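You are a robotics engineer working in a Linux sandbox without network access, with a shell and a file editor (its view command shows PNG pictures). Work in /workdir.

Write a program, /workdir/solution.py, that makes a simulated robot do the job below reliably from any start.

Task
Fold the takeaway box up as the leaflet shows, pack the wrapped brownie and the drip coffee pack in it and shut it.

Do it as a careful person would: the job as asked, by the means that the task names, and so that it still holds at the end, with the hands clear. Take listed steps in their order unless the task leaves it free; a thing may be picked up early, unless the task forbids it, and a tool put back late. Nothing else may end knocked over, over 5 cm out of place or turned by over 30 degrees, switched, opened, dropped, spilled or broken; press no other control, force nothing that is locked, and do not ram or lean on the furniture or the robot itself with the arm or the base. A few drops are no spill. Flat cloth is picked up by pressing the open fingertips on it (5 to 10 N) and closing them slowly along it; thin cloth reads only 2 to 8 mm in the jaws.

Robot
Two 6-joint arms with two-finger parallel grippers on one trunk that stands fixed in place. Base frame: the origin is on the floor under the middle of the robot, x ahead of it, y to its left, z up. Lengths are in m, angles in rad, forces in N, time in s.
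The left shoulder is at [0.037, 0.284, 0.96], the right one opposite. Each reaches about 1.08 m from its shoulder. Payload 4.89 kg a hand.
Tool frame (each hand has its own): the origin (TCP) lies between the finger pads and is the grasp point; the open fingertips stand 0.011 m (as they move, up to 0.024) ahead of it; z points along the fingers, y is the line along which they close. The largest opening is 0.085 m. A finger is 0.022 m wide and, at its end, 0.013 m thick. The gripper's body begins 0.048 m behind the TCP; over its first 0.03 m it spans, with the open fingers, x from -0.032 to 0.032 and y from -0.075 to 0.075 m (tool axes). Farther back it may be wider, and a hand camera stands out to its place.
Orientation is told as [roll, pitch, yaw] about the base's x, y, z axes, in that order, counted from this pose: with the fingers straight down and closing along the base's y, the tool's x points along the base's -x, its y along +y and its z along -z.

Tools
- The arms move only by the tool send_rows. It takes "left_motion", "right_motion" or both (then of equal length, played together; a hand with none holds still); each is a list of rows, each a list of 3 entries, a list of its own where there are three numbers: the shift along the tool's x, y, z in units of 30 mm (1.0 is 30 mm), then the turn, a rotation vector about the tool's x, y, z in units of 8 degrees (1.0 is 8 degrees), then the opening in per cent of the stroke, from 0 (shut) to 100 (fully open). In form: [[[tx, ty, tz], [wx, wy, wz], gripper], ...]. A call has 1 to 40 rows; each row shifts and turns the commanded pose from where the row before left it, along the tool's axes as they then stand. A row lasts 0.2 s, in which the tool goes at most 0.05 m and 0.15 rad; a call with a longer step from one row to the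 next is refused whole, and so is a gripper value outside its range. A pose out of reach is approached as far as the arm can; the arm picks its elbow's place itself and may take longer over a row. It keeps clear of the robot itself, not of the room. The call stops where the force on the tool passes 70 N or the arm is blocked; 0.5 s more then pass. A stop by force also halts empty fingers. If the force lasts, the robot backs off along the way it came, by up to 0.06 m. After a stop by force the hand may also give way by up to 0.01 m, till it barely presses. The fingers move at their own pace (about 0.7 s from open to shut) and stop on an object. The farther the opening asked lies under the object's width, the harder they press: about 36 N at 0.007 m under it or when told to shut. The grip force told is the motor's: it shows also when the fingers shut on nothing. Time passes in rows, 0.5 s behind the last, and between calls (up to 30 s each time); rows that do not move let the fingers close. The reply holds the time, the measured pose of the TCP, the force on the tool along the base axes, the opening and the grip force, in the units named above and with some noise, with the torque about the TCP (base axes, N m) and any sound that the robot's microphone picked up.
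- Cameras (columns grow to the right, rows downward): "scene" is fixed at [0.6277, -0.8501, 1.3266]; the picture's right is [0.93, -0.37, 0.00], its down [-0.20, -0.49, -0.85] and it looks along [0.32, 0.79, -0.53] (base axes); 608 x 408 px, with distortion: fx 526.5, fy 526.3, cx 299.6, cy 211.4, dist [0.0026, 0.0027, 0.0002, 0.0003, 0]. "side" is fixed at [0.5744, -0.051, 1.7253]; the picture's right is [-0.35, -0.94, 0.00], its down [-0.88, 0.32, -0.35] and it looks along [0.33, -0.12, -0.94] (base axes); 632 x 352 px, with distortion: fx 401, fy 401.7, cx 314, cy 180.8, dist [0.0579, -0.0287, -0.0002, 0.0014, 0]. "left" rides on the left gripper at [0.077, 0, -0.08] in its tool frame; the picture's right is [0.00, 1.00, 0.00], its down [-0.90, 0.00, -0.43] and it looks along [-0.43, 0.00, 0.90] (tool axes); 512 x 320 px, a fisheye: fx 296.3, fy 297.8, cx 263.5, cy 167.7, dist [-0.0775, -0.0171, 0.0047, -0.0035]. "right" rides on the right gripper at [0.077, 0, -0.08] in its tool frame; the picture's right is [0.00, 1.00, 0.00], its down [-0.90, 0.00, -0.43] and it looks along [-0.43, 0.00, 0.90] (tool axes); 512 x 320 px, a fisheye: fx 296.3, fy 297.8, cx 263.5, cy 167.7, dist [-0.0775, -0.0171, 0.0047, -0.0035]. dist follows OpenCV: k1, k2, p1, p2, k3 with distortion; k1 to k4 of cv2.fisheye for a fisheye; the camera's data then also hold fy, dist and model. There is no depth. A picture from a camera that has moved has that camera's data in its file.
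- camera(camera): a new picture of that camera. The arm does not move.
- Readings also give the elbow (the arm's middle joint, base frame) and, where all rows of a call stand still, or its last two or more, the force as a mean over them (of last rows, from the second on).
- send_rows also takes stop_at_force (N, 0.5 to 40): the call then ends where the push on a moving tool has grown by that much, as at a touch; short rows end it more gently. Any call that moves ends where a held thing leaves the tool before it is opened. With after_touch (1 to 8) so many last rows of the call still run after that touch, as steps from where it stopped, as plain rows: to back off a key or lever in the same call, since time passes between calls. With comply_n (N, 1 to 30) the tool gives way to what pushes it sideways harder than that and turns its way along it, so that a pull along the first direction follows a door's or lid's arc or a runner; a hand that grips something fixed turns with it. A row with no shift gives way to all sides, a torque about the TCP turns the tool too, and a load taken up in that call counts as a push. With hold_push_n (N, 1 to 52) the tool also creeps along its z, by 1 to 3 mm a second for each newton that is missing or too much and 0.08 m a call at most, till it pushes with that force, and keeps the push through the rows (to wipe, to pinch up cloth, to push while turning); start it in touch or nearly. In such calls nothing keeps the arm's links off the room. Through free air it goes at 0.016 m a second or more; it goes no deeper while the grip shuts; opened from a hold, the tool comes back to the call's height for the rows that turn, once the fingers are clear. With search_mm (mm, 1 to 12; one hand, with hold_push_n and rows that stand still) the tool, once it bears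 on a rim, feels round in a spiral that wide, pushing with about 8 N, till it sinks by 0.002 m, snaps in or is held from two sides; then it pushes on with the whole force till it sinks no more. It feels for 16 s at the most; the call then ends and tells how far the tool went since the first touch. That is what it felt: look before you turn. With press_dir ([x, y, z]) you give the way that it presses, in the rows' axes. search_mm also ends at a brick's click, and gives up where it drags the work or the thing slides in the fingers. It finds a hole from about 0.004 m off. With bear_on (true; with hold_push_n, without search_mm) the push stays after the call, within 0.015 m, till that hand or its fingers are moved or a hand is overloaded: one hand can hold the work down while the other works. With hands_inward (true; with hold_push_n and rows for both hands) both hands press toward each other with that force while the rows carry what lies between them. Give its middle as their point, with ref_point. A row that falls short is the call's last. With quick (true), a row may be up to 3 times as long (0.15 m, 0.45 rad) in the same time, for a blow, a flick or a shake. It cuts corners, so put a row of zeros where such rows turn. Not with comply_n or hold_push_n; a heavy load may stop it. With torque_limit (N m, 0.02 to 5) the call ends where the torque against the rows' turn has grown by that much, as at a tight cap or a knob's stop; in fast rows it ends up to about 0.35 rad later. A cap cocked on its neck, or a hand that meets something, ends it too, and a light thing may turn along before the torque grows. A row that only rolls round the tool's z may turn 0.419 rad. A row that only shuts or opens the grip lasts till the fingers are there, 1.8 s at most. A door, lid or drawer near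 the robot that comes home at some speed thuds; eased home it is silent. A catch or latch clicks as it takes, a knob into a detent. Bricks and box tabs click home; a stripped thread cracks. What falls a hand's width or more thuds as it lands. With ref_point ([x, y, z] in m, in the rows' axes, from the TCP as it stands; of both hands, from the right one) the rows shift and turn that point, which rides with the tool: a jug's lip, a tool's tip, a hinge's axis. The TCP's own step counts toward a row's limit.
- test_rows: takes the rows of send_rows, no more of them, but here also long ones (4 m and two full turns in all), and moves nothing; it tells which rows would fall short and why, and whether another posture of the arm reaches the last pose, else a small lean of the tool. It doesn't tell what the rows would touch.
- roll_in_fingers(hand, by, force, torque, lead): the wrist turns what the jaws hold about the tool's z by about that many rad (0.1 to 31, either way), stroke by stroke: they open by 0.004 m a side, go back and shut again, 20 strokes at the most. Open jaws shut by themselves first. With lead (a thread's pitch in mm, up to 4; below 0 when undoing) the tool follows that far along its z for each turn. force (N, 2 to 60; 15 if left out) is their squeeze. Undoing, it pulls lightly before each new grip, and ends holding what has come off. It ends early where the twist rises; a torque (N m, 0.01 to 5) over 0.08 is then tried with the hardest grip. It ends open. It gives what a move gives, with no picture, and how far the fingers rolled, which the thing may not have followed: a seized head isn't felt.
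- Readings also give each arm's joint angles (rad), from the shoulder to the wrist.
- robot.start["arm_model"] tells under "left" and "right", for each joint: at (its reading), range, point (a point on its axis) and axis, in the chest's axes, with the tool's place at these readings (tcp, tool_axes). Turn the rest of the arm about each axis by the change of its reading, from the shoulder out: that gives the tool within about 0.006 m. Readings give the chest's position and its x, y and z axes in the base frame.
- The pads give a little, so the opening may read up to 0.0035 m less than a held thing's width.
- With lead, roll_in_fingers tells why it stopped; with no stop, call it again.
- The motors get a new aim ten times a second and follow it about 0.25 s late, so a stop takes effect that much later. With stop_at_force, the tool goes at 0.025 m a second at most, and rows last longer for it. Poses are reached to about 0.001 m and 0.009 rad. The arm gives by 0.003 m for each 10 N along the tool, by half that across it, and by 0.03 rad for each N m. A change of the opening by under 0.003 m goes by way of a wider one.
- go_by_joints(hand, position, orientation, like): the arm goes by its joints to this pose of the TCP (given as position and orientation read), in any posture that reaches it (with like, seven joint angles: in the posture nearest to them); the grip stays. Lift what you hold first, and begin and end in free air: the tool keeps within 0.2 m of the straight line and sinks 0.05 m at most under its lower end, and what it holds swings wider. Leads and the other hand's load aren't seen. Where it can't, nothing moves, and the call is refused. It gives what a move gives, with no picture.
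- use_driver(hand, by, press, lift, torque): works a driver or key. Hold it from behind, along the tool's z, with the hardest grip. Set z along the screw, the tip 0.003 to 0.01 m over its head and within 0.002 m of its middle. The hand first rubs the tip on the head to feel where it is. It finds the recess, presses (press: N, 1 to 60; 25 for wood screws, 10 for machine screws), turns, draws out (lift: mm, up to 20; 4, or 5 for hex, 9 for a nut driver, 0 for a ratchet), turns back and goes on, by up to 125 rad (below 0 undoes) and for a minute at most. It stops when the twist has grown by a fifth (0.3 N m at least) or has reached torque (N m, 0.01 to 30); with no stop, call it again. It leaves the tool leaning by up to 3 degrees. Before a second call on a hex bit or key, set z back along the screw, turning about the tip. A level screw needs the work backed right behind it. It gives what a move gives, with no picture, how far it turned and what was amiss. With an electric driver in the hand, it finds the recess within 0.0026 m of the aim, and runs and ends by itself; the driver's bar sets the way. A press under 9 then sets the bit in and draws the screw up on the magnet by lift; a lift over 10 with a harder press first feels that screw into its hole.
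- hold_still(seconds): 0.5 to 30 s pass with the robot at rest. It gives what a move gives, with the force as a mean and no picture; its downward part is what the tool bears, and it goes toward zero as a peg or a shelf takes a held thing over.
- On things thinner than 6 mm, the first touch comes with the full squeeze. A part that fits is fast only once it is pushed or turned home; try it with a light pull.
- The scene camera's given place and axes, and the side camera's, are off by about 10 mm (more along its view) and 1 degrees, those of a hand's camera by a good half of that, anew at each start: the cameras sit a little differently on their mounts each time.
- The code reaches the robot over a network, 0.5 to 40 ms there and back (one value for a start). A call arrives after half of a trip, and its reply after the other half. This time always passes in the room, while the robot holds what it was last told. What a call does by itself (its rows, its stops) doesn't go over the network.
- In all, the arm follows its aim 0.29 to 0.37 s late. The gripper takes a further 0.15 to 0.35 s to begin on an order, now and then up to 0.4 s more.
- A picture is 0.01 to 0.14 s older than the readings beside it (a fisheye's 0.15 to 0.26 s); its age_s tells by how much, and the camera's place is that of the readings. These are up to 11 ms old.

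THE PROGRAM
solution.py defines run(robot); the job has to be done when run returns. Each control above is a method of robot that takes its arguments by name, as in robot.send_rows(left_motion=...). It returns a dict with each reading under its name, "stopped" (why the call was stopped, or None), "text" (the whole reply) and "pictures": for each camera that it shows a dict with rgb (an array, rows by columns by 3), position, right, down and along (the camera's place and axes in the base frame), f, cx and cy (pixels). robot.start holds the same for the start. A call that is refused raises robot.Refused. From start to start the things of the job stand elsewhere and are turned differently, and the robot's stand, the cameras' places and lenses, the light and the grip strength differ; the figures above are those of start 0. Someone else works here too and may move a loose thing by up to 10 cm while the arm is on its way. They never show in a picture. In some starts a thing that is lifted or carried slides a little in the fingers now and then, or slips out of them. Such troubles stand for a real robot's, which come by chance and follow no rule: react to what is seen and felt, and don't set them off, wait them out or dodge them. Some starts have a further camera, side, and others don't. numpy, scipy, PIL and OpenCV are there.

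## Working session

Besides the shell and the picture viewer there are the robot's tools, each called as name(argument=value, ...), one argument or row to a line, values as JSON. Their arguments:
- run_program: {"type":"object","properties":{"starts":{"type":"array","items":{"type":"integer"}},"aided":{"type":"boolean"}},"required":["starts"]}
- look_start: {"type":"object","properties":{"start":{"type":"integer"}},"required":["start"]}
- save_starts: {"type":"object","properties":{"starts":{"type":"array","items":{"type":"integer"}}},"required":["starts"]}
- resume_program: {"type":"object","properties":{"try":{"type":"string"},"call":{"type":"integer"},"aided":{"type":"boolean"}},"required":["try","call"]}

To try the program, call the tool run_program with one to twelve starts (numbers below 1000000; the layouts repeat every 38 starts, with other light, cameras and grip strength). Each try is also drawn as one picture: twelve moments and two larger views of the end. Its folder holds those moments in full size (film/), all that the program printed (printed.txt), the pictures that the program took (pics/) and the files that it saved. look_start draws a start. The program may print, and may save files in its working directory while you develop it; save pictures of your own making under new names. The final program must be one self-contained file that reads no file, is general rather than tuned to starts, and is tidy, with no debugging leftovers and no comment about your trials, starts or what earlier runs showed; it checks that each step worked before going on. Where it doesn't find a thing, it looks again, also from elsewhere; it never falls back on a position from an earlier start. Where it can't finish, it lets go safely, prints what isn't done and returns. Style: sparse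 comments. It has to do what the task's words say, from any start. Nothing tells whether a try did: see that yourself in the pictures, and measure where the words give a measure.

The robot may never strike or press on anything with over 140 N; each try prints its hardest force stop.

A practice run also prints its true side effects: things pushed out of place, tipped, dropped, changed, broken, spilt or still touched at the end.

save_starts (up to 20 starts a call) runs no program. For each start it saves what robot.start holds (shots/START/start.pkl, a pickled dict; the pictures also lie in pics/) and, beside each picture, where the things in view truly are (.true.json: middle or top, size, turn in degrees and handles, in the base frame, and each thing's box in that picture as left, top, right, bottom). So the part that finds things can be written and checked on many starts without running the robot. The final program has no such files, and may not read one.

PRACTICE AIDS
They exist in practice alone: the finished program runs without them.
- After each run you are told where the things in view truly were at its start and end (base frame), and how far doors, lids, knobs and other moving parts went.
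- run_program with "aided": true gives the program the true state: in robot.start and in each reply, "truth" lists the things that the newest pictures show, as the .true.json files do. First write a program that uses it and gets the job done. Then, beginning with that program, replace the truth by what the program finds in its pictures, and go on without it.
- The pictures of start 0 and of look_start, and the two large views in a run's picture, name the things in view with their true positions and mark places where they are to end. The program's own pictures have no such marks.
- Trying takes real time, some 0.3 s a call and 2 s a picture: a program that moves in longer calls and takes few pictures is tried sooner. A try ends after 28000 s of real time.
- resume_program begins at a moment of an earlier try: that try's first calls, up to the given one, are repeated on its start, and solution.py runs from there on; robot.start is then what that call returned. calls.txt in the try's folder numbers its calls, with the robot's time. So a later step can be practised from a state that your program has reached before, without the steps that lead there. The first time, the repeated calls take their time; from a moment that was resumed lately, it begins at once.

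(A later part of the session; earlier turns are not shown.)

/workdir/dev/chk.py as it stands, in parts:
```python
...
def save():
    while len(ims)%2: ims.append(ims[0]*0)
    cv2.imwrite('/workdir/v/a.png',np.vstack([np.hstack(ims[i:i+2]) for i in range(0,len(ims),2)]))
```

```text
truly, at the start (base frame, m): takeaway box middle [0.748, -0.033, 0.749], turned -89.0 degrees; wrapped brownie middle [0.928, 0.172, 0.756], turned -9.0 degrees; takeaway box inside top [0.752, -0.033, 0.751], turned -89.0 degrees; drip coffee pack middle [0.847, -0.313, 0.756], turned -109.0 degrees; takeaway box left inner wall middle [0.746, 0.148, 0.749], turned to -0.0 degrees (shut 90.0, open 0.0); takeaway box left wall top middle [0.746, 0.116, 0.749], turned to -0.0 degrees (shut 90.0, open 0.0); takeaway box left outer wall middle [0.746, 0.084, 0.749], turned to 0.0 degrees (shut 90.0, open 0.0); takeaway box left front ear middle [0.675, 0.069, 0.749], turned to -0.0 degrees (shut 90.0, open 0.0); takeaway box left back ear middle [0.818, 0.071, 0.749], turned to 0.0 degrees (shut 90.0, open 0.0); takeaway box right inner wall middle [0.75, -0.215, 0.749], turned to -0.0 degrees (shut 90.0, open 0.0); takeaway box right wall top middle [0.75, -0.183, 0.749], turned to -0.0 degrees (shut 90.0, open 0.0); takeaway box left lid wing middle [0.891, 0.066, 0.749], turned to 0.0 degrees (shut 90.0, open 0.0); takeaway box right front ear middle [0.678, -0.138, 0.749], turned to -0.0 degrees (shut 90.0, open 0.0); takeaway box right outer wall middle [0.749, -0.151, 0.749], turned to 0.0 degrees (shut 90.0, open 0.0); takeaway box front wall middle [0.675, -0.034, 0.749], turned to 0.0 degrees (shut 90.0, open 0.0); takeaway box back wall middle [0.821, -0.033, 0.749], turned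 to -0.0 degrees (shut 90.0, open 0.0)
truly, at the end (base frame, m): takeaway box middle [0.711, -0.037, 0.749], turned -86.0 degrees; wrapped brownie middle [0.711, -0.035, 0.775], turned -86.0 degrees; takeaway box inside top [0.715, -0.036, 0.751], turned -86.0 degrees; drip coffee pack middle [0.711, -0.046, 0.759], turned -87.0 degrees; takeaway box left wall top middle [0.705, 0.048, 0.808], turned to 86.2 degrees (shut 90.0, open 0.0); takeaway box right wall top middle [0.716, -0.122, 0.808], turned to 83.4 degrees (shut 90.0, open 0.0); takeaway box left front ear middle [0.679, 0.047, 0.777], turned to 89.6 degrees (shut 90.0, open 0.0); takeaway box right front ear middle [0.691, -0.123, 0.777], turned to 89.3 degrees (shut 90.0, open 0.0); takeaway box left outer wall middle [0.705, 0.052, 0.779], turned to 89.5 degrees (shut 90.0, open 0.0); takeaway box left inner wall middle [0.705, 0.045, 0.78], turned to 93.1 degrees (shut 90.0, open 0.0); takeaway box right outer wall middle [0.717, -0.125, 0.779], turned to 89.5 degrees (shut 90.0, open 0.0); takeaway box left lid wing middle [0.707, 0.04, 0.785], turned to 91.9 degrees (shut 90.0, open 0.0); takeaway box right inner wall middle [0.716, -0.118, 0.78], turned to 95.8 degrees (shut 90.0, open 0.0); takeaway box right lid wing middle [0.718, -0.113, 0.785], turned to 92.1 degrees (shut 90.0, open 0.0); takeaway box left back ear middle [0.729, 0.05, 0.776], turned to 89.4 degrees (shut 90.0, open 0.0); takeaway box right back ear middle [0.741, -0.12, 0.776], turned to 89.4 degrees (shut 90.0, open 0.0)
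truly, parts that move: takeaway box left inner wall turns from 90 (shut) to 0 (open) degrees: -0 at the start, -0.4 to 108.2 on the way, 93.1 at the end; takeaway box left wall top turns from 90 (shut) to 0 (open) degrees: -0 at the start, -0.3 to 98.3 on the way, 86.2 at the end; takeaway box left outer wall turns from 90 (shut) to 0 (open) degrees: 0 at the start, -0.1 to 90.5 on the way, 89.5 at the end; takeaway box left front ear turns from 90 (shut) to 0 (open) degrees: -0 at the start, -71.2 to 154.5 on the way, 89.6 at the end; takeaway box left back ear turns from 90 (shut) to 0 (open) degrees: 0 at the start, -75.6 to 149.9 on the way, 89.4 at the end; takeaway box right inner wall turns from 90 (shut) to 0 (open) degrees: -0 at the start, -0 to 108.4 on the way, 95.8 at the end; takeaway box right wall top turns from 90 (shut) to 0 (open) degrees: -0 at the start, -0 to 98.3 on the way, 83.4 at the end; takeaway box left lid wing turns from 90 (shut) to 0 (open) degrees: 0 at the start, 0 to 155.6 on the way, 91.9 at the end
The box is folded, packed and shut.
```

run_program(
  starts=[1554,1593,1632,1671],
)

```text
start 1554: the program ran to its end; ended at 888 s after 441 calls; force stops 0; side effects: none; picture: runs/089_start1554/film.png
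truly, at the start (base frame, m): takeaway box middle [0.743, 0.047, 0.749], turned -90.0 degrees; wrapped brownie middle [0.883, 0.265, 0.756], turned -79.0 degrees; takeaway box inside top [0.747, 0.047, 0.751], turned -90.0 degrees; drip coffee pack middle [0.891, -0.178, 0.756], turned 166.0 degrees; takeaway box right inner wall middle [0.745, -0.134, 0.749], turned to -0.0 degrees (shut 90.0, open 0.0); takeaway box right wall top middle [0.744, -0.103, 0.749], turned to -0.0 degrees (shut 90.0, open 0.0); takeaway box left inner wall middle [0.742, 0.228, 0.749], turned to -0.0 degrees (shut 90.0, open 0.0); takeaway box right outer wall middle [0.744, -0.071, 0.749], turned to 0.0 degrees (shut 90.0, open 0.0); takeaway box right front ear middle [0.673, -0.058, 0.749], turned to -0.0 degrees (shut 90.0, open 0.0); takeaway box left front ear middle [0.671, 0.15, 0.749], turned to -0.0 degrees (shut 90.0, open 0.0); takeaway box left wall top middle [0.742, 0.197, 0.749], turned to -0.0 degrees (shut 90.0, open 0.0); takeaway box left outer wall middle [0.742, 0.164, 0.749], turned to 0.0 degrees (shut 90.0, open 0.0); takeaway box right back ear middle [0.815, -0.056, 0.749], turned to 0.0 degrees (shut 90.0, open 0.0); takeaway box front wall middle [0.67, 0.046, 0.749], turned to 0.0 degrees (shut 90.0, open 0.0); takeaway box left back ear middle [0.814, 0.151, 0.749], turned to 0.0 degrees (shut 90.0, open 0.0); takeaway box right lid wing middle [0.888, -0.05, 0.749], turned to 0.0 degrees (shut 90.0, open 0.0)
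truly, at the end (base frame, m): takeaway box middle [0.705, 0.045, 0.749], turned -86.0 degrees; wrapped brownie middle [0.705, 0.044, 0.775], turned -87.0 degrees; takeaway box inside top [0.709, 0.045, 0.751], turned -86.0 degrees; drip coffee pack middle [0.704, 0.037, 0.759], turned -87.0 degrees; takeaway box left wall top middle [0.699, 0.13, 0.808], turned to 83.4 degrees (shut 90.0, open 0.0); takeaway box right wall top middle [0.71, -0.04, 0.808], turned to 85.1 degrees (shut 90.0, open 0.0); takeaway box left front ear middle [0.674, 0.128, 0.777], turned to 89.3 degrees (shut 90.0, open 0.0); takeaway box right front ear middle [0.685, -0.041, 0.777], turned to 89.3 degrees (shut 90.0, open 0.0); takeaway box left outer wall middle [0.699, 0.134, 0.779], turned to 89.5 degrees (shut 90.0, open 0.0); takeaway box right outer wall middle [0.711, -0.043, 0.779], turned to 89.5 degrees (shut 90.0, open 0.0); takeaway box left inner wall middle [0.699, 0.126, 0.78], turned to 95.9 degrees (shut 90.0, open 0.0); takeaway box left lid wing middle [0.702, 0.121, 0.785], turned to 92.3 degrees (shut 90.0, open 0.0); takeaway box right inner wall middle [0.71, -0.036, 0.78], turned to 94.2 degrees (shut 90.0, open 0.0); takeaway box right lid wing middle [0.712, -0.03, 0.785], turned to 93.1 degrees (shut 90.0, open 0.0); takeaway box left back ear middle [0.724, 0.132, 0.776], turned to 89.3 degrees (shut 90.0, open 0.0); takeaway box right back ear middle [0.735, -0.038, 0.776], turned to 89.3 degrees (shut 90.0, open 0.0)
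truly, parts that move: takeaway box right inner wall turns from 90 (shut) to 0 (open) degrees: -0 at the start, -0 to 105.5 on the way, 94.2 at the end; takeaway box right wall top turns from 90 (shut) to 0 (open) degrees: -0 at the start, -0 to 98 on the way, 85.1 at the end; takeaway box left inner wall turns from 90 (shut) to 0 (open) degrees: -0 at the start, -0 to 105.9 on the way, 95.9 at the end; takeaway box right outer wall turns from 90 (shut) to 0 (open) degrees: 0 at the start, -0.1 to 90.5 on the way, 89.5 at the end; takeaway box right front ear turns from 90 (shut) to 0 (open) degrees: -0 at the start, -69.3 to 155.7 on the way, 89.3 at the end; takeaway box left front ear turns from 90 (shut) to 0 (open) degrees: -0 at the start, -70.8 to 151 on the way, 89.3 at the end; takeaway box left wall top turns from 90 (shut) to 0 (open) degrees: -0 at the start, -0 to 98.2 on the way, 83.4 at the end; takeaway box left outer wall turns from 90 (shut) to 0 (open) degrees: 0 at the start, -0.1 to 90.5 on the way, 89.5 at the end
The box is folded, packed and shut.

start 1593: the program ran to its end; ended at 903 s after 443 calls; force stops 0; side effects: none; picture: runs/089_start1593/film.png
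truly, at the start (base frame, m): takeaway box middle [0.75, -0.14, 0.749], turned -90.0 degrees; wrapped brownie middle [0.905, 0.073, 0.756], turned 100.0 degrees; takeaway box inside top [0.754, -0.14, 0.751], turned -90.0 degrees; drip coffee pack middle [0.923, -0.422, 0.756], turned 78.0 degrees; takeaway box right inner wall middle [0.75, -0.321, 0.749], turned to -0.0 degrees (shut 90.0, open 0.0); takeaway box left front ear middle [0.679, -0.036, 0.749], turned to -0.0 degrees (shut 90.0, open 0.0); takeaway box left inner wall middle [0.75, 0.041, 0.749], turned to -0.0 degrees (shut 90.0, open 0.0); takeaway box right wall top middle [0.75, -0.29, 0.749], turned to -0.0 degrees (shut 90.0, open 0.0); takeaway box left wall top middle [0.75, 0.01, 0.749], turned to -0.0 degrees (shut 90.0, open 0.0); takeaway box right front ear middle [0.679, -0.244, 0.749], turned to -0.0 degrees (shut 90.0, open 0.0); takeaway box right outer wall middle [0.75, -0.258, 0.749], turned to 0.0 degrees (shut 90.0, open 0.0); takeaway box left outer wall middle [0.75, -0.022, 0.749], turned to 0.0 degrees (shut 90.0, open 0.0); takeaway box right back ear middle [0.821, -0.244, 0.749], turned to 0.0 degrees (shut 90.0, open 0.0); takeaway box front wall middle [0.677, -0.14, 0.749], turned to 0.0 degrees (shut 90.0, open 0.0); takeaway box left back ear middle [0.821, -0.036, 0.749], turned to 0.0 degrees (shut 90.0, open 0.0)
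truly, at the end (base frame, m): takeaway box middle [0.696, -0.123, 0.749], turned -86.0 degrees; wrapped brownie middle [0.695, -0.121, 0.775], turned 93.0 degrees; takeaway box inside top [0.7, -0.122, 0.751], turned -86.0 degrees; drip coffee pack middle [0.696, -0.13, 0.759], turned 92.0 degrees; takeaway box left wall top middle [0.69, -0.038, 0.808], turned to 83.4 degrees (shut 90.0, open 0.0); takeaway box right wall top middle [0.701, -0.208, 0.808], turned to 84.2 degrees (shut 90.0, open 0.0); takeaway box left front ear middle [0.665, -0.039, 0.777], turned to 89.3 degrees (shut 90.0, open 0.0); takeaway box right front ear middle [0.676, -0.209, 0.777], turned to 89.3 degrees (shut 90.0, open 0.0); takeaway box left outer wall middle [0.69, -0.034, 0.779], turned to 89.5 degrees (shut 90.0, open 0.0); takeaway box left inner wall middle [0.69, -0.041, 0.78], turned to 95.8 degrees (shut 90.0, open 0.0); takeaway box right outer wall middle [0.701, -0.211, 0.779], turned to 89.5 degrees (shut 90.0, open 0.0); takeaway box left lid wing middle [0.693, -0.046, 0.785], turned to 91.8 degrees (shut 90.0, open 0.0); takeaway box right inner wall middle [0.701, -0.204, 0.78], turned to 95.1 degrees (shut 90.0, open 0.0); takeaway box right lid wing middle [0.703, -0.198, 0.785], turned to 92.9 degrees (shut 90.0, open 0.0); takeaway box left back ear middle [0.715, -0.036, 0.777], turned to 89.3 degrees (shut 90.0, open 0.0); takeaway box right back ear middle [0.726, -0.206, 0.777], turned to 89.3 degrees (shut 90.0, open 0.0)
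truly, parts that move: takeaway box right inner wall turns from 90 (shut) to 0 (open) degrees: -0 at the start, -0.5 to 109.3 on the way, 95.1 at the end; takeaway box left front ear turns from 90 (shut) to 0 (open) degrees: -0 at the start, -71.7 to 151.8 on the way, 89.3 at the end; takeaway box left inner wall turns from 90 (shut) to 0 (open) degrees: -0 at the start, -0 to 99.8 on the way, 95.8 at the end; takeaway box right wall top turns from 90 (shut) to 0 (open) degrees: -0 at the start, -0.3 to 99.1 on the way, 84.2 at the end; takeaway box left wall top turns from 90 (shut) to 0 (open) degrees: -0 at the start, -0 to 97.7 on the way, 83.4 at the end; takeaway box right front ear turns from 90 (shut) to 0 (open) degrees: -0 at the start, -67.1 to 157 on the way, 89.3 at the end; takeaway box right outer wall turns from 90 (shut) to 0 (open) degrees: 0 at the start, -0.1 to 90.5 on the way, 89.5 at the end; takeaway box left outer wall turns from 90 (shut) to 0 (open) degrees: 0 at the start, -0.1 to 90.5 on the way, 89.5 at the end
The box is folded, packed and shut.

start 1632: the program ran to its end; ended at 939 s after 463 calls; force stops 0; side effects: none; picture: runs/089_start1632/film.png
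truly, at the start (base frame, m): takeaway box middle [0.75, 0.06, 0.749], turned -90.0 degrees; wrapped brownie middle [0.847, 0.301, 0.756], turned -111.0 degrees; takeaway box inside top [0.754, 0.06, 0.751], turned -90.0 degrees; drip coffee pack middle [0.848, -0.23, 0.756], turned 80.0 degrees
truly, at the end (base frame, m): takeaway box middle [0.71, 0.021, 0.749], turned -86.0 degrees; wrapped brownie middle [0.708, 0.025, 0.775], turned -86.0 degrees; takeaway box inside top [0.714, 0.021, 0.751], turned -86.0 degrees; drip coffee pack middle [0.71, 0.012, 0.759], turned 94.0 degrees; takeaway box left wall top middle [0.704, 0.106, 0.808], turned to 83.2 degrees (shut 90.0, open 0.0); takeaway box right wall top middle [0.716, -0.064, 0.808], turned to 86.9 degrees (shut 90.0, open 0.0); takeaway box right front ear middle [0.691, -0.066, 0.777], turned to 89.3 degrees (shut 90.0, open 0.0); takeaway box left front ear middle [0.678, 0.104, 0.777], turned to 89.6 degrees (shut 90.0, open 0.0); takeaway box left outer wall middle [0.704, 0.109, 0.779], turned to 89.6 degrees (shut 90.0, open 0.0); takeaway box right outer wall middle [0.716, -0.068, 0.779], turned to 89.5 degrees (shut 90.0, open 0.0); takeaway box left inner wall middle [0.704, 0.102, 0.78], turned to 96.0 degrees (shut 90.0, open 0.0); takeaway box left lid wing middle [0.706, 0.097, 0.785], turned to 92.3 degrees (shut 90.0, open 0.0); takeaway box right inner wall middle [0.716, -0.061, 0.78], turned to 92.4 degrees (shut 90.0, open 0.0); takeaway box right lid wing middle [0.717, -0.055, 0.785], turned to 92.6 degrees (shut 90.0, open 0.0); takeaway box left back ear middle [0.728, 0.107, 0.776], turned to 89.3 degrees (shut 90.0, open 0.0); takeaway box right back ear middle [0.74, -0.062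, 0.776], turned to 89.3 degrees (shut 90.0, open 0.0)
truly, parts that move: takeaway box right inner wall turns from 90 (shut) to 0 (open) degrees: -0 at the start, -0 to 108.8 on the way, 92.4 at the end; takeaway box left inner wall turns from 90 (shut) to 0 (open) degrees: -0 at the start, -0.4 to 109.3 on the way, 96 at the end; takeaway box left wall top turns from 90 (shut) to 0 (open) degrees: -0 at the start, -0.3 to 99.3 on the way, 83.2 at the end; takeaway box right wall top turns from 90 (shut) to 0 (open) degrees: -0 at the start, -0 to 98.8 on the way, 86.9 at the end; takeaway box left outer wall turns from 90 (shut) to 0 (open) degrees: 0 at the start, -0.1 to 90.5 on the way, 89.6 at the end; takeaway box right outer wall turns from 90 (shut) to 0 (open) degrees: 0 at the start, -0.1 to 90.5 on the way, 89.5 at the end; takeaway box right front ear turns from 90 (shut) to 0 (open) degrees: -0 at the start, -67.1 to 153.7 on the way, 89.3 at the end; takeaway box left front ear turns from 90 (shut) to 0 (open) degrees: -0 at the start, -71.7 to 155.9 on the way, 89.6 at the end
The box is folded, packed and shut.

start 1671: the program ran to its end; ended at 891 s after 429 calls; force stops 0; side effects: none; picture: runs/089_start1671/film.png
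truly, at the start (base frame, m): takeaway box middle [0.75, -0.09, 0.749], turned -90.0 degrees; wrapped brownie middle [0.866, 0.148, 0.756], turned -152.0 degrees; takeaway box inside top [0.754, -0.09, 0.751], turned -90.0 degrees; drip coffee pack middle [0.923, -0.287, 0.756], turned 164.0 degrees; takeaway box left inner wall middle [0.75, 0.091, 0.749], turned to -0.0 degrees (shut 90.0, open 0.0); takeaway box left front ear middle [0.679, 0.014, 0.749], turned to -0.0 degrees (shut 90.0, open 0.0); takeaway box left wall top middle [0.75, 0.06, 0.749], turned to -0.0 degrees (shut 90.0, open 0.0); takeaway box left outer wall middle [0.75, 0.028, 0.749], turned to 0.0 degrees (shut 90.0, open 0.0); takeaway box right inner wall middle [0.75, -0.271, 0.749], turned to -0.0 degrees (shut 90.0, open 0.0); takeaway box front wall middle [0.677, -0.09, 0.749], turned to 0.0 degrees (shut 90.0, open 0.0); takeaway box right front ear middle [0.679, -0.194, 0.749], turned to -0.0 degrees (shut 90.0, open 0.0); takeaway box right wall top middle [0.75, -0.24, 0.749], turned to -0.0 degrees (shut 90.0, open 0.0); takeaway box left back ear middle [0.821, 0.014, 0.749], turned to 0.0 degrees (shut 90.0, open 0.0); takeaway box right outer wall middle [0.75, -0.208, 0.749], turned to 0.0 degrees (shut 90.0, open 0.0); takeaway box right back ear middle [0.821, -0.194, 0.749], turned to 0.0 degrees (shut 90.0, open 0.0); takeaway box left lid wing middle [0.894, 0.008, 0.749], turned to 0.0 degrees (shut 90.0, open 0.0)
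truly, at the end (base frame, m): takeaway box middle [0.68, -0.09, 0.749], turned -92.0 degrees; wrapped brownie middle [0.679, -0.083, 0.775], turned 88.0 degrees; takeaway box inside top [0.684, -0.09, 0.751], turned -92.0 degrees; drip coffee pack middle [0.679, -0.098, 0.759], turned -92.0 degrees; takeaway box right wall top middle [0.677, -0.175, 0.808], turned to 83.9 degrees (shut 90.0, open 0.0); takeaway box left wall top middle [0.682, -0.004, 0.808], turned to 84.0 degrees (shut 90.0, open 0.0); takeaway box left front ear middle [0.657, -0.004, 0.777], turned to 89.3 degrees (shut 90.0, open 0.0); takeaway box right front ear middle [0.652, -0.174, 0.777], turned to 89.3 degrees (shut 90.0, open 0.0); takeaway box right outer wall middle [0.677, -0.178, 0.779], turned to 89.5 degrees (shut 90.0, open 0.0); takeaway box left outer wall middle [0.682, -0.001, 0.779], turned to 89.5 degrees (shut 90.0, open 0.0); takeaway box right inner wall middle [0.677, -0.171, 0.78], turned to 95.3 degrees (shut 90.0, open 0.0); takeaway box left inner wall middle [0.682, -0.008, 0.78], turned to 95.3 degrees (shut 90.0, open 0.0); takeaway box right lid wing middle [0.68, -0.166, 0.785], turned to 91.6 degrees (shut 90.0, open 0.0); takeaway box left lid wing middle [0.684, -0.014, 0.785], turned to 92.4 degrees (shut 90.0, open 0.0); takeaway box right back ear middle [0.702, -0.175, 0.777], turned to 89.3 degrees (shut 90.0, open 0.0); takeaway box left back ear middle [0.707, -0.005, 0.777], turned to 89.3 degrees (shut 90.0, open 0.0)
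truly, parts that move: takeaway box left inner wall turns from 90 (shut) to 0 (open) degrees: -0 at the start, -0 to 109 on the way, 95.3 at the end; takeaway box left front ear turns from 90 (shut) to 0 (open) degrees: -0 at the start, -71.4 to 151.5 on the way, 89.3 at the end; takeaway box left wall top turns from 90 (shut) to 0 (open) degrees: -0 at the start, -0 to 98.5 on the way, 84 at the end; takeaway box left outer wall turns from 90 (shut) to 0 (open) degrees: 0 at the start, -0.1 to 90.5 on the way, 89.5 at the end; takeaway box right inner wall turns from 90 (shut) to 0 (open) degrees: -0 at the start, -0 to 108.6 on the way, 95.3 at the end; takeaway box front wall turns from 90 (shut) to 0 (open) degrees: 0 at the start, -0.2 to 158.8 on the way, 89.8 at the end; takeaway box right front ear turns from 90 (shut) to 0 (open) degrees: -0 at the start, -67.8 to 154.7 on the way, 89.3 at the end; takeaway box right wall top turns from 90 (shut) to 0 (open) degrees: -0 at the start, -0.1 to 98.9 on the way, 83.9 at the end
The box is folded, packed and shut.
```

```bash
cd /workdir && python3 - <<'E'
import glob
from PIL import Image, ImageDraw
ds=sorted(glob.glob('runs/088_*'))+sorted(glob.glob('runs/089_*'))
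W,H=380,280
im=Image.new('RGB',(W*4,H*4))
for i,d in enumerate(ds):
    p=sorted(glob.glob(d+'/pics/*.png'))[-1]
    a=Image.open(p).convert('RGB').crop((160,40,430,240)).resize((W,H),Image.LANCZOS); ImageDraw.Draw(a).text((4,4),d[9:],fill=(255,255,0))
    im.paste(a,(i%4*W,i//4*H))
im.save('/tmp/ends088.png')
# the pictures taken while the brownie was being packed, in the three tries with a slip
rows=[]
for d in ('runs/086_start232','runs/087_start737','runs/088_start1321'):
    ps=sorted(glob.glob(d+'/pics/*.png'))
    rows.append(ps[-14:-4])
im=Image.new('RGB',(320*5,200*6))
for r,ps in enumerate(rows):
    for i,p in enumerate(ps):
        a=Image.open(p).convert('RGB').resize((320,200)); ImageDraw.Draw(a).text((4,4),p[9:],fill=(255,255,0))
        im.paste(a,(i%5*320,(2*r+i//5)*200))
im.save('/tmp/slips.png')
E
grep -L "^The box is folded" runs/08[6-9]_*/printed.txt; grep -H While runs/08[6-9]_*/printed.txt; for d in runs/08[6-9]_*; do cmp -s $d/solution.py solution.py || echo differs $d; done; grep -n "^import\|^from" solution.py; sed -n 1,30p solution.py
```

```text
runs/086_start228/printed.txt:While trying to fold the left ears: an ear jammed
runs/086_start232/printed.txt:While trying to pack the brownie: the load slipped out of the fingers
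runs/087_start737/printed.txt:While trying to pack the brownie: the load slipped out of the fingers
runs/088_start1321/printed.txt:While trying to pack the brownie: the load slipped out of the fingers
runs/088_start1361/printed.txt:While trying to fold the left ears: an ear jammed
6:import re
7:from contextlib import suppress
8:from copy import copy
9:from itertools import product
10:from typing import NamedTuple
12:import cv2
13:import numpy as np
14:from scipy.spatial.transform import Rotation
"""Folds the takeaway box, packs the coffee and the brownie and shuts the lid.

Lengths are in mm and angles in degrees. The box's frame has its origin on the board under the
middle of the floor, u toward the lid, v to the left and z up. A side s is +1 (left) or -1 (right).
"""
import re
from contextlib import suppress
from copy import copy
from itertools import product
from typing import NamedTuple

import cv2
import numpy as np
from scipy.spatial.transform import Rotation

LEFT, RIGHT = 1, -1
HAND = {LEFT: 'left', RIGHT: 'right'}
U, V, Z = np.eye(3)
UPRIGHT = np.diag([-1.0, 1.0, -1.0])
SHOULDER = np.array([60.0, 420.0, 960.0])
TRUNK_FRONT, ARM_CONTACT = 290, 105
TABLE_WIDTH, PACK_HEIGHT = 800, 17
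LEAFLET_DEPTH, SHELF_DEPTH, SHELF_HEIGHT = 450, 350, 490  # from the table's near edge


class Failed(Exception):
    pass


def vec(*values):
```

View /tmp/ends088.png

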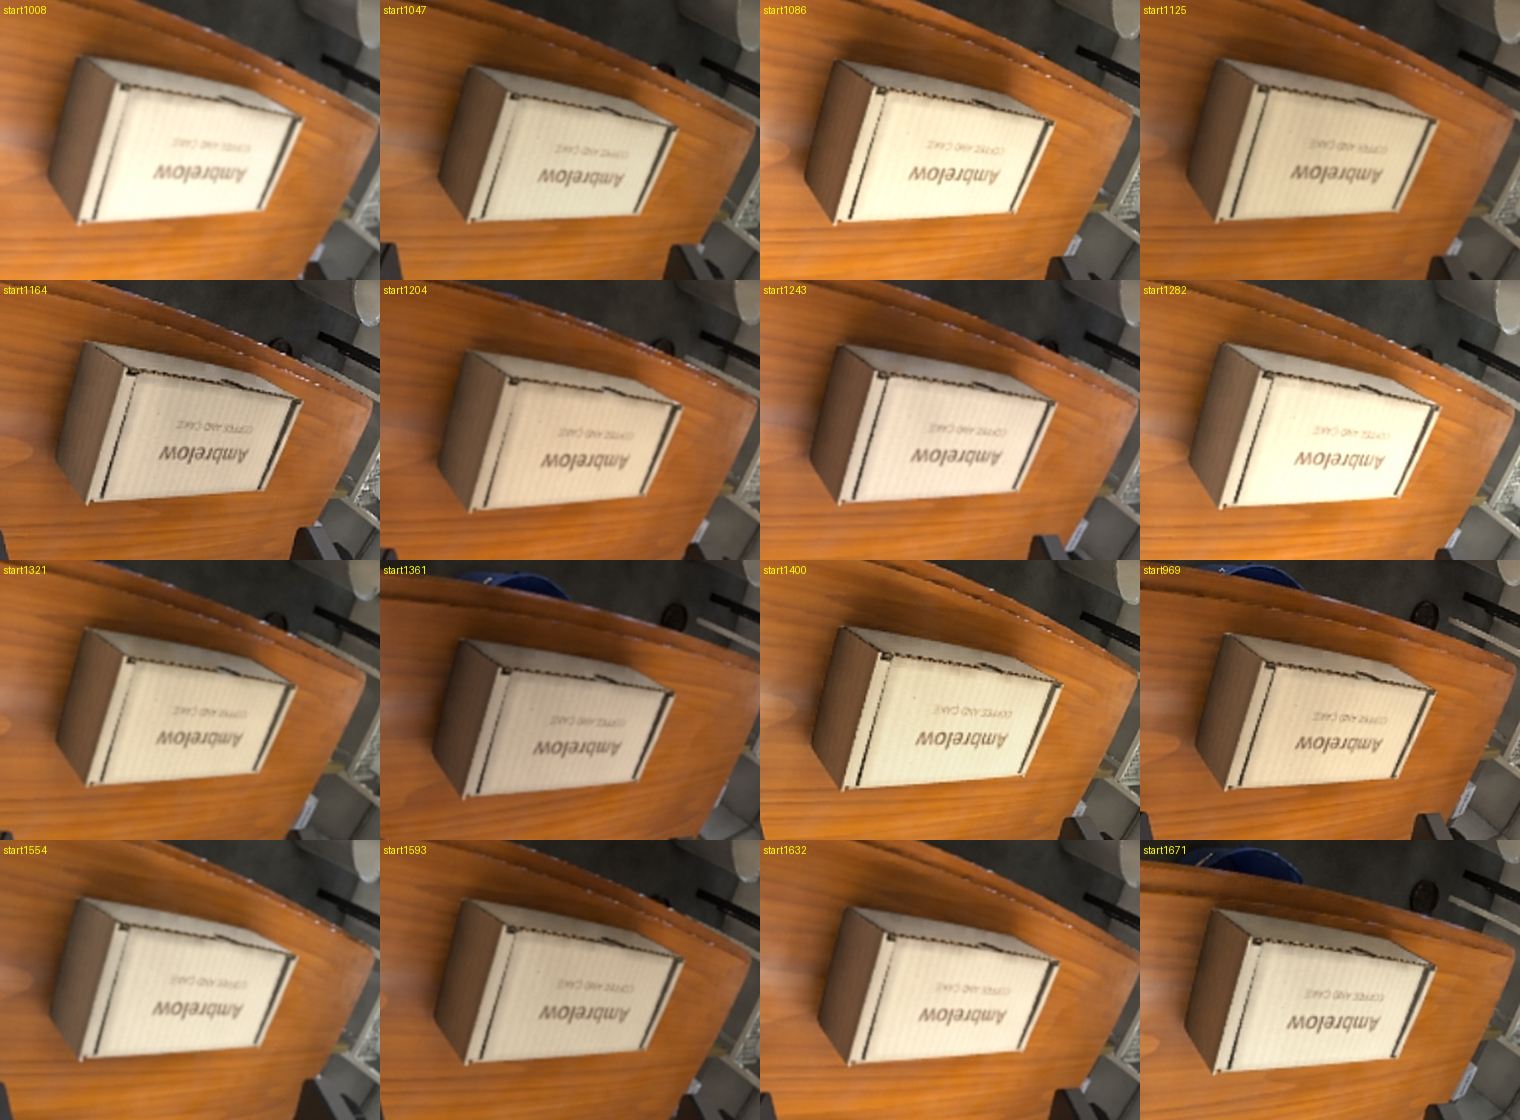

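View /tmp/slips.png

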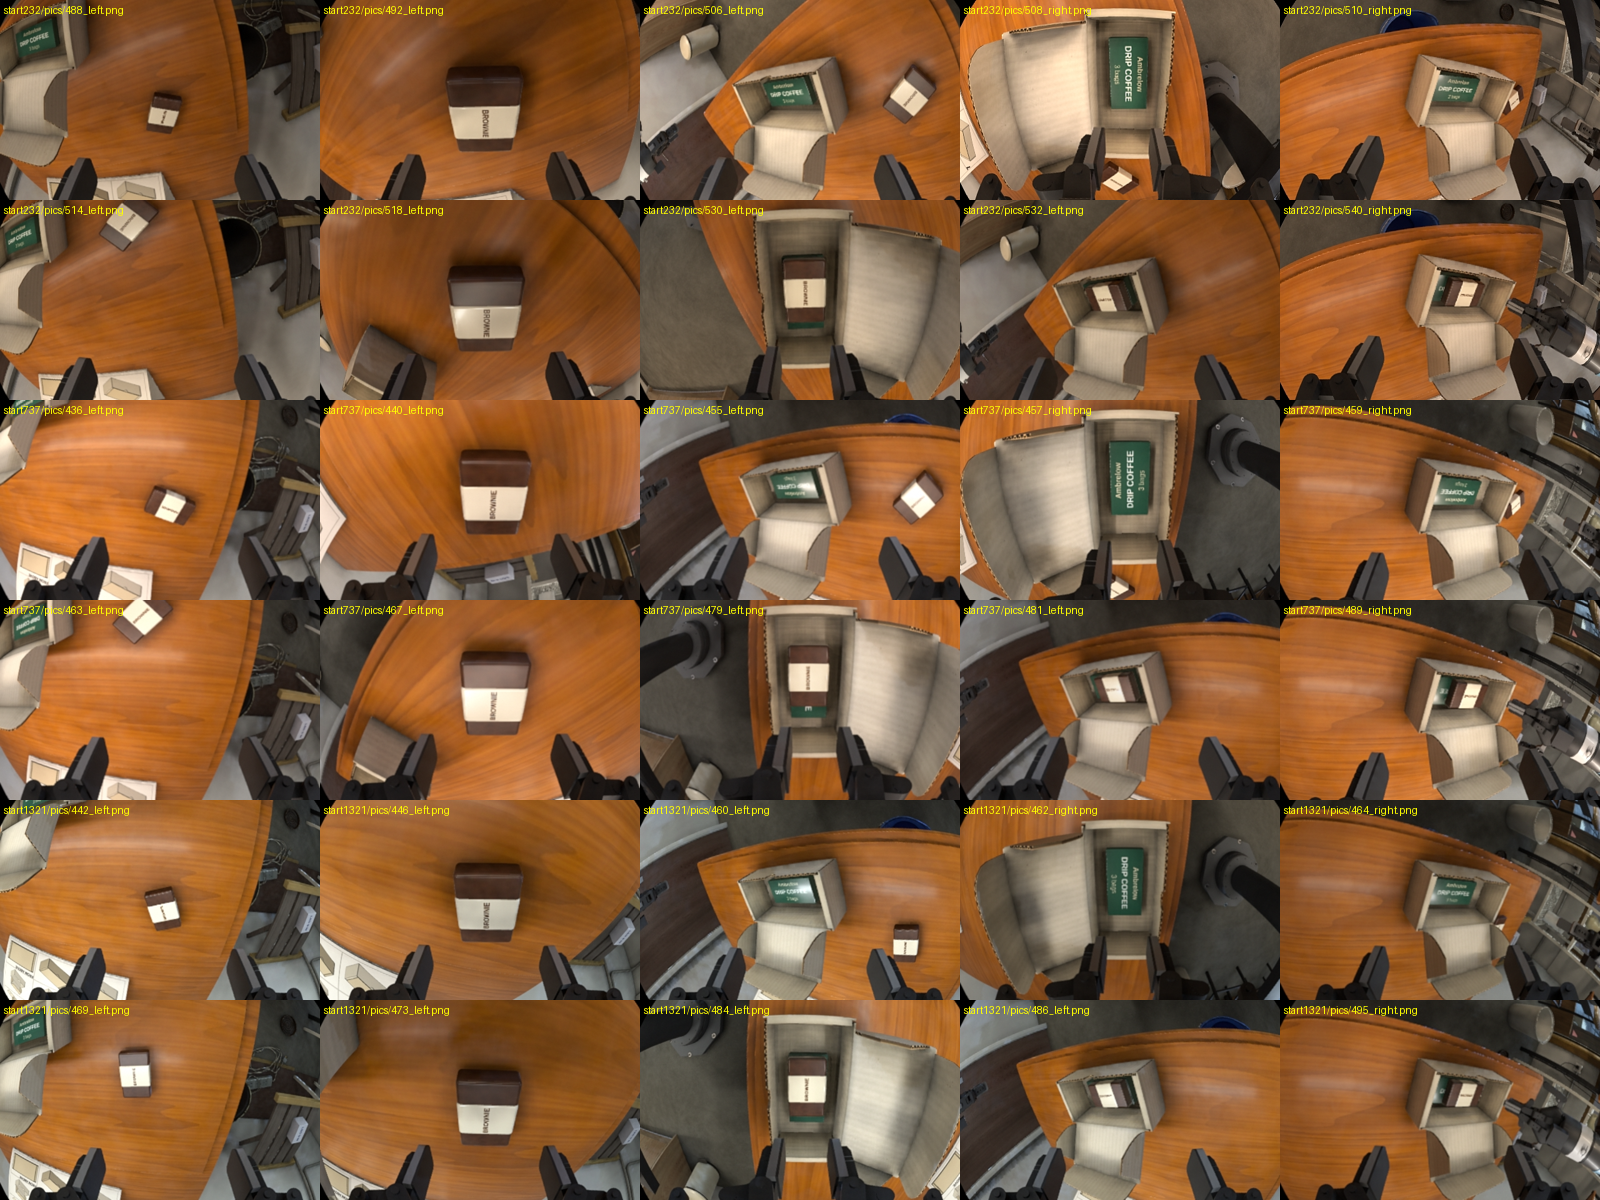

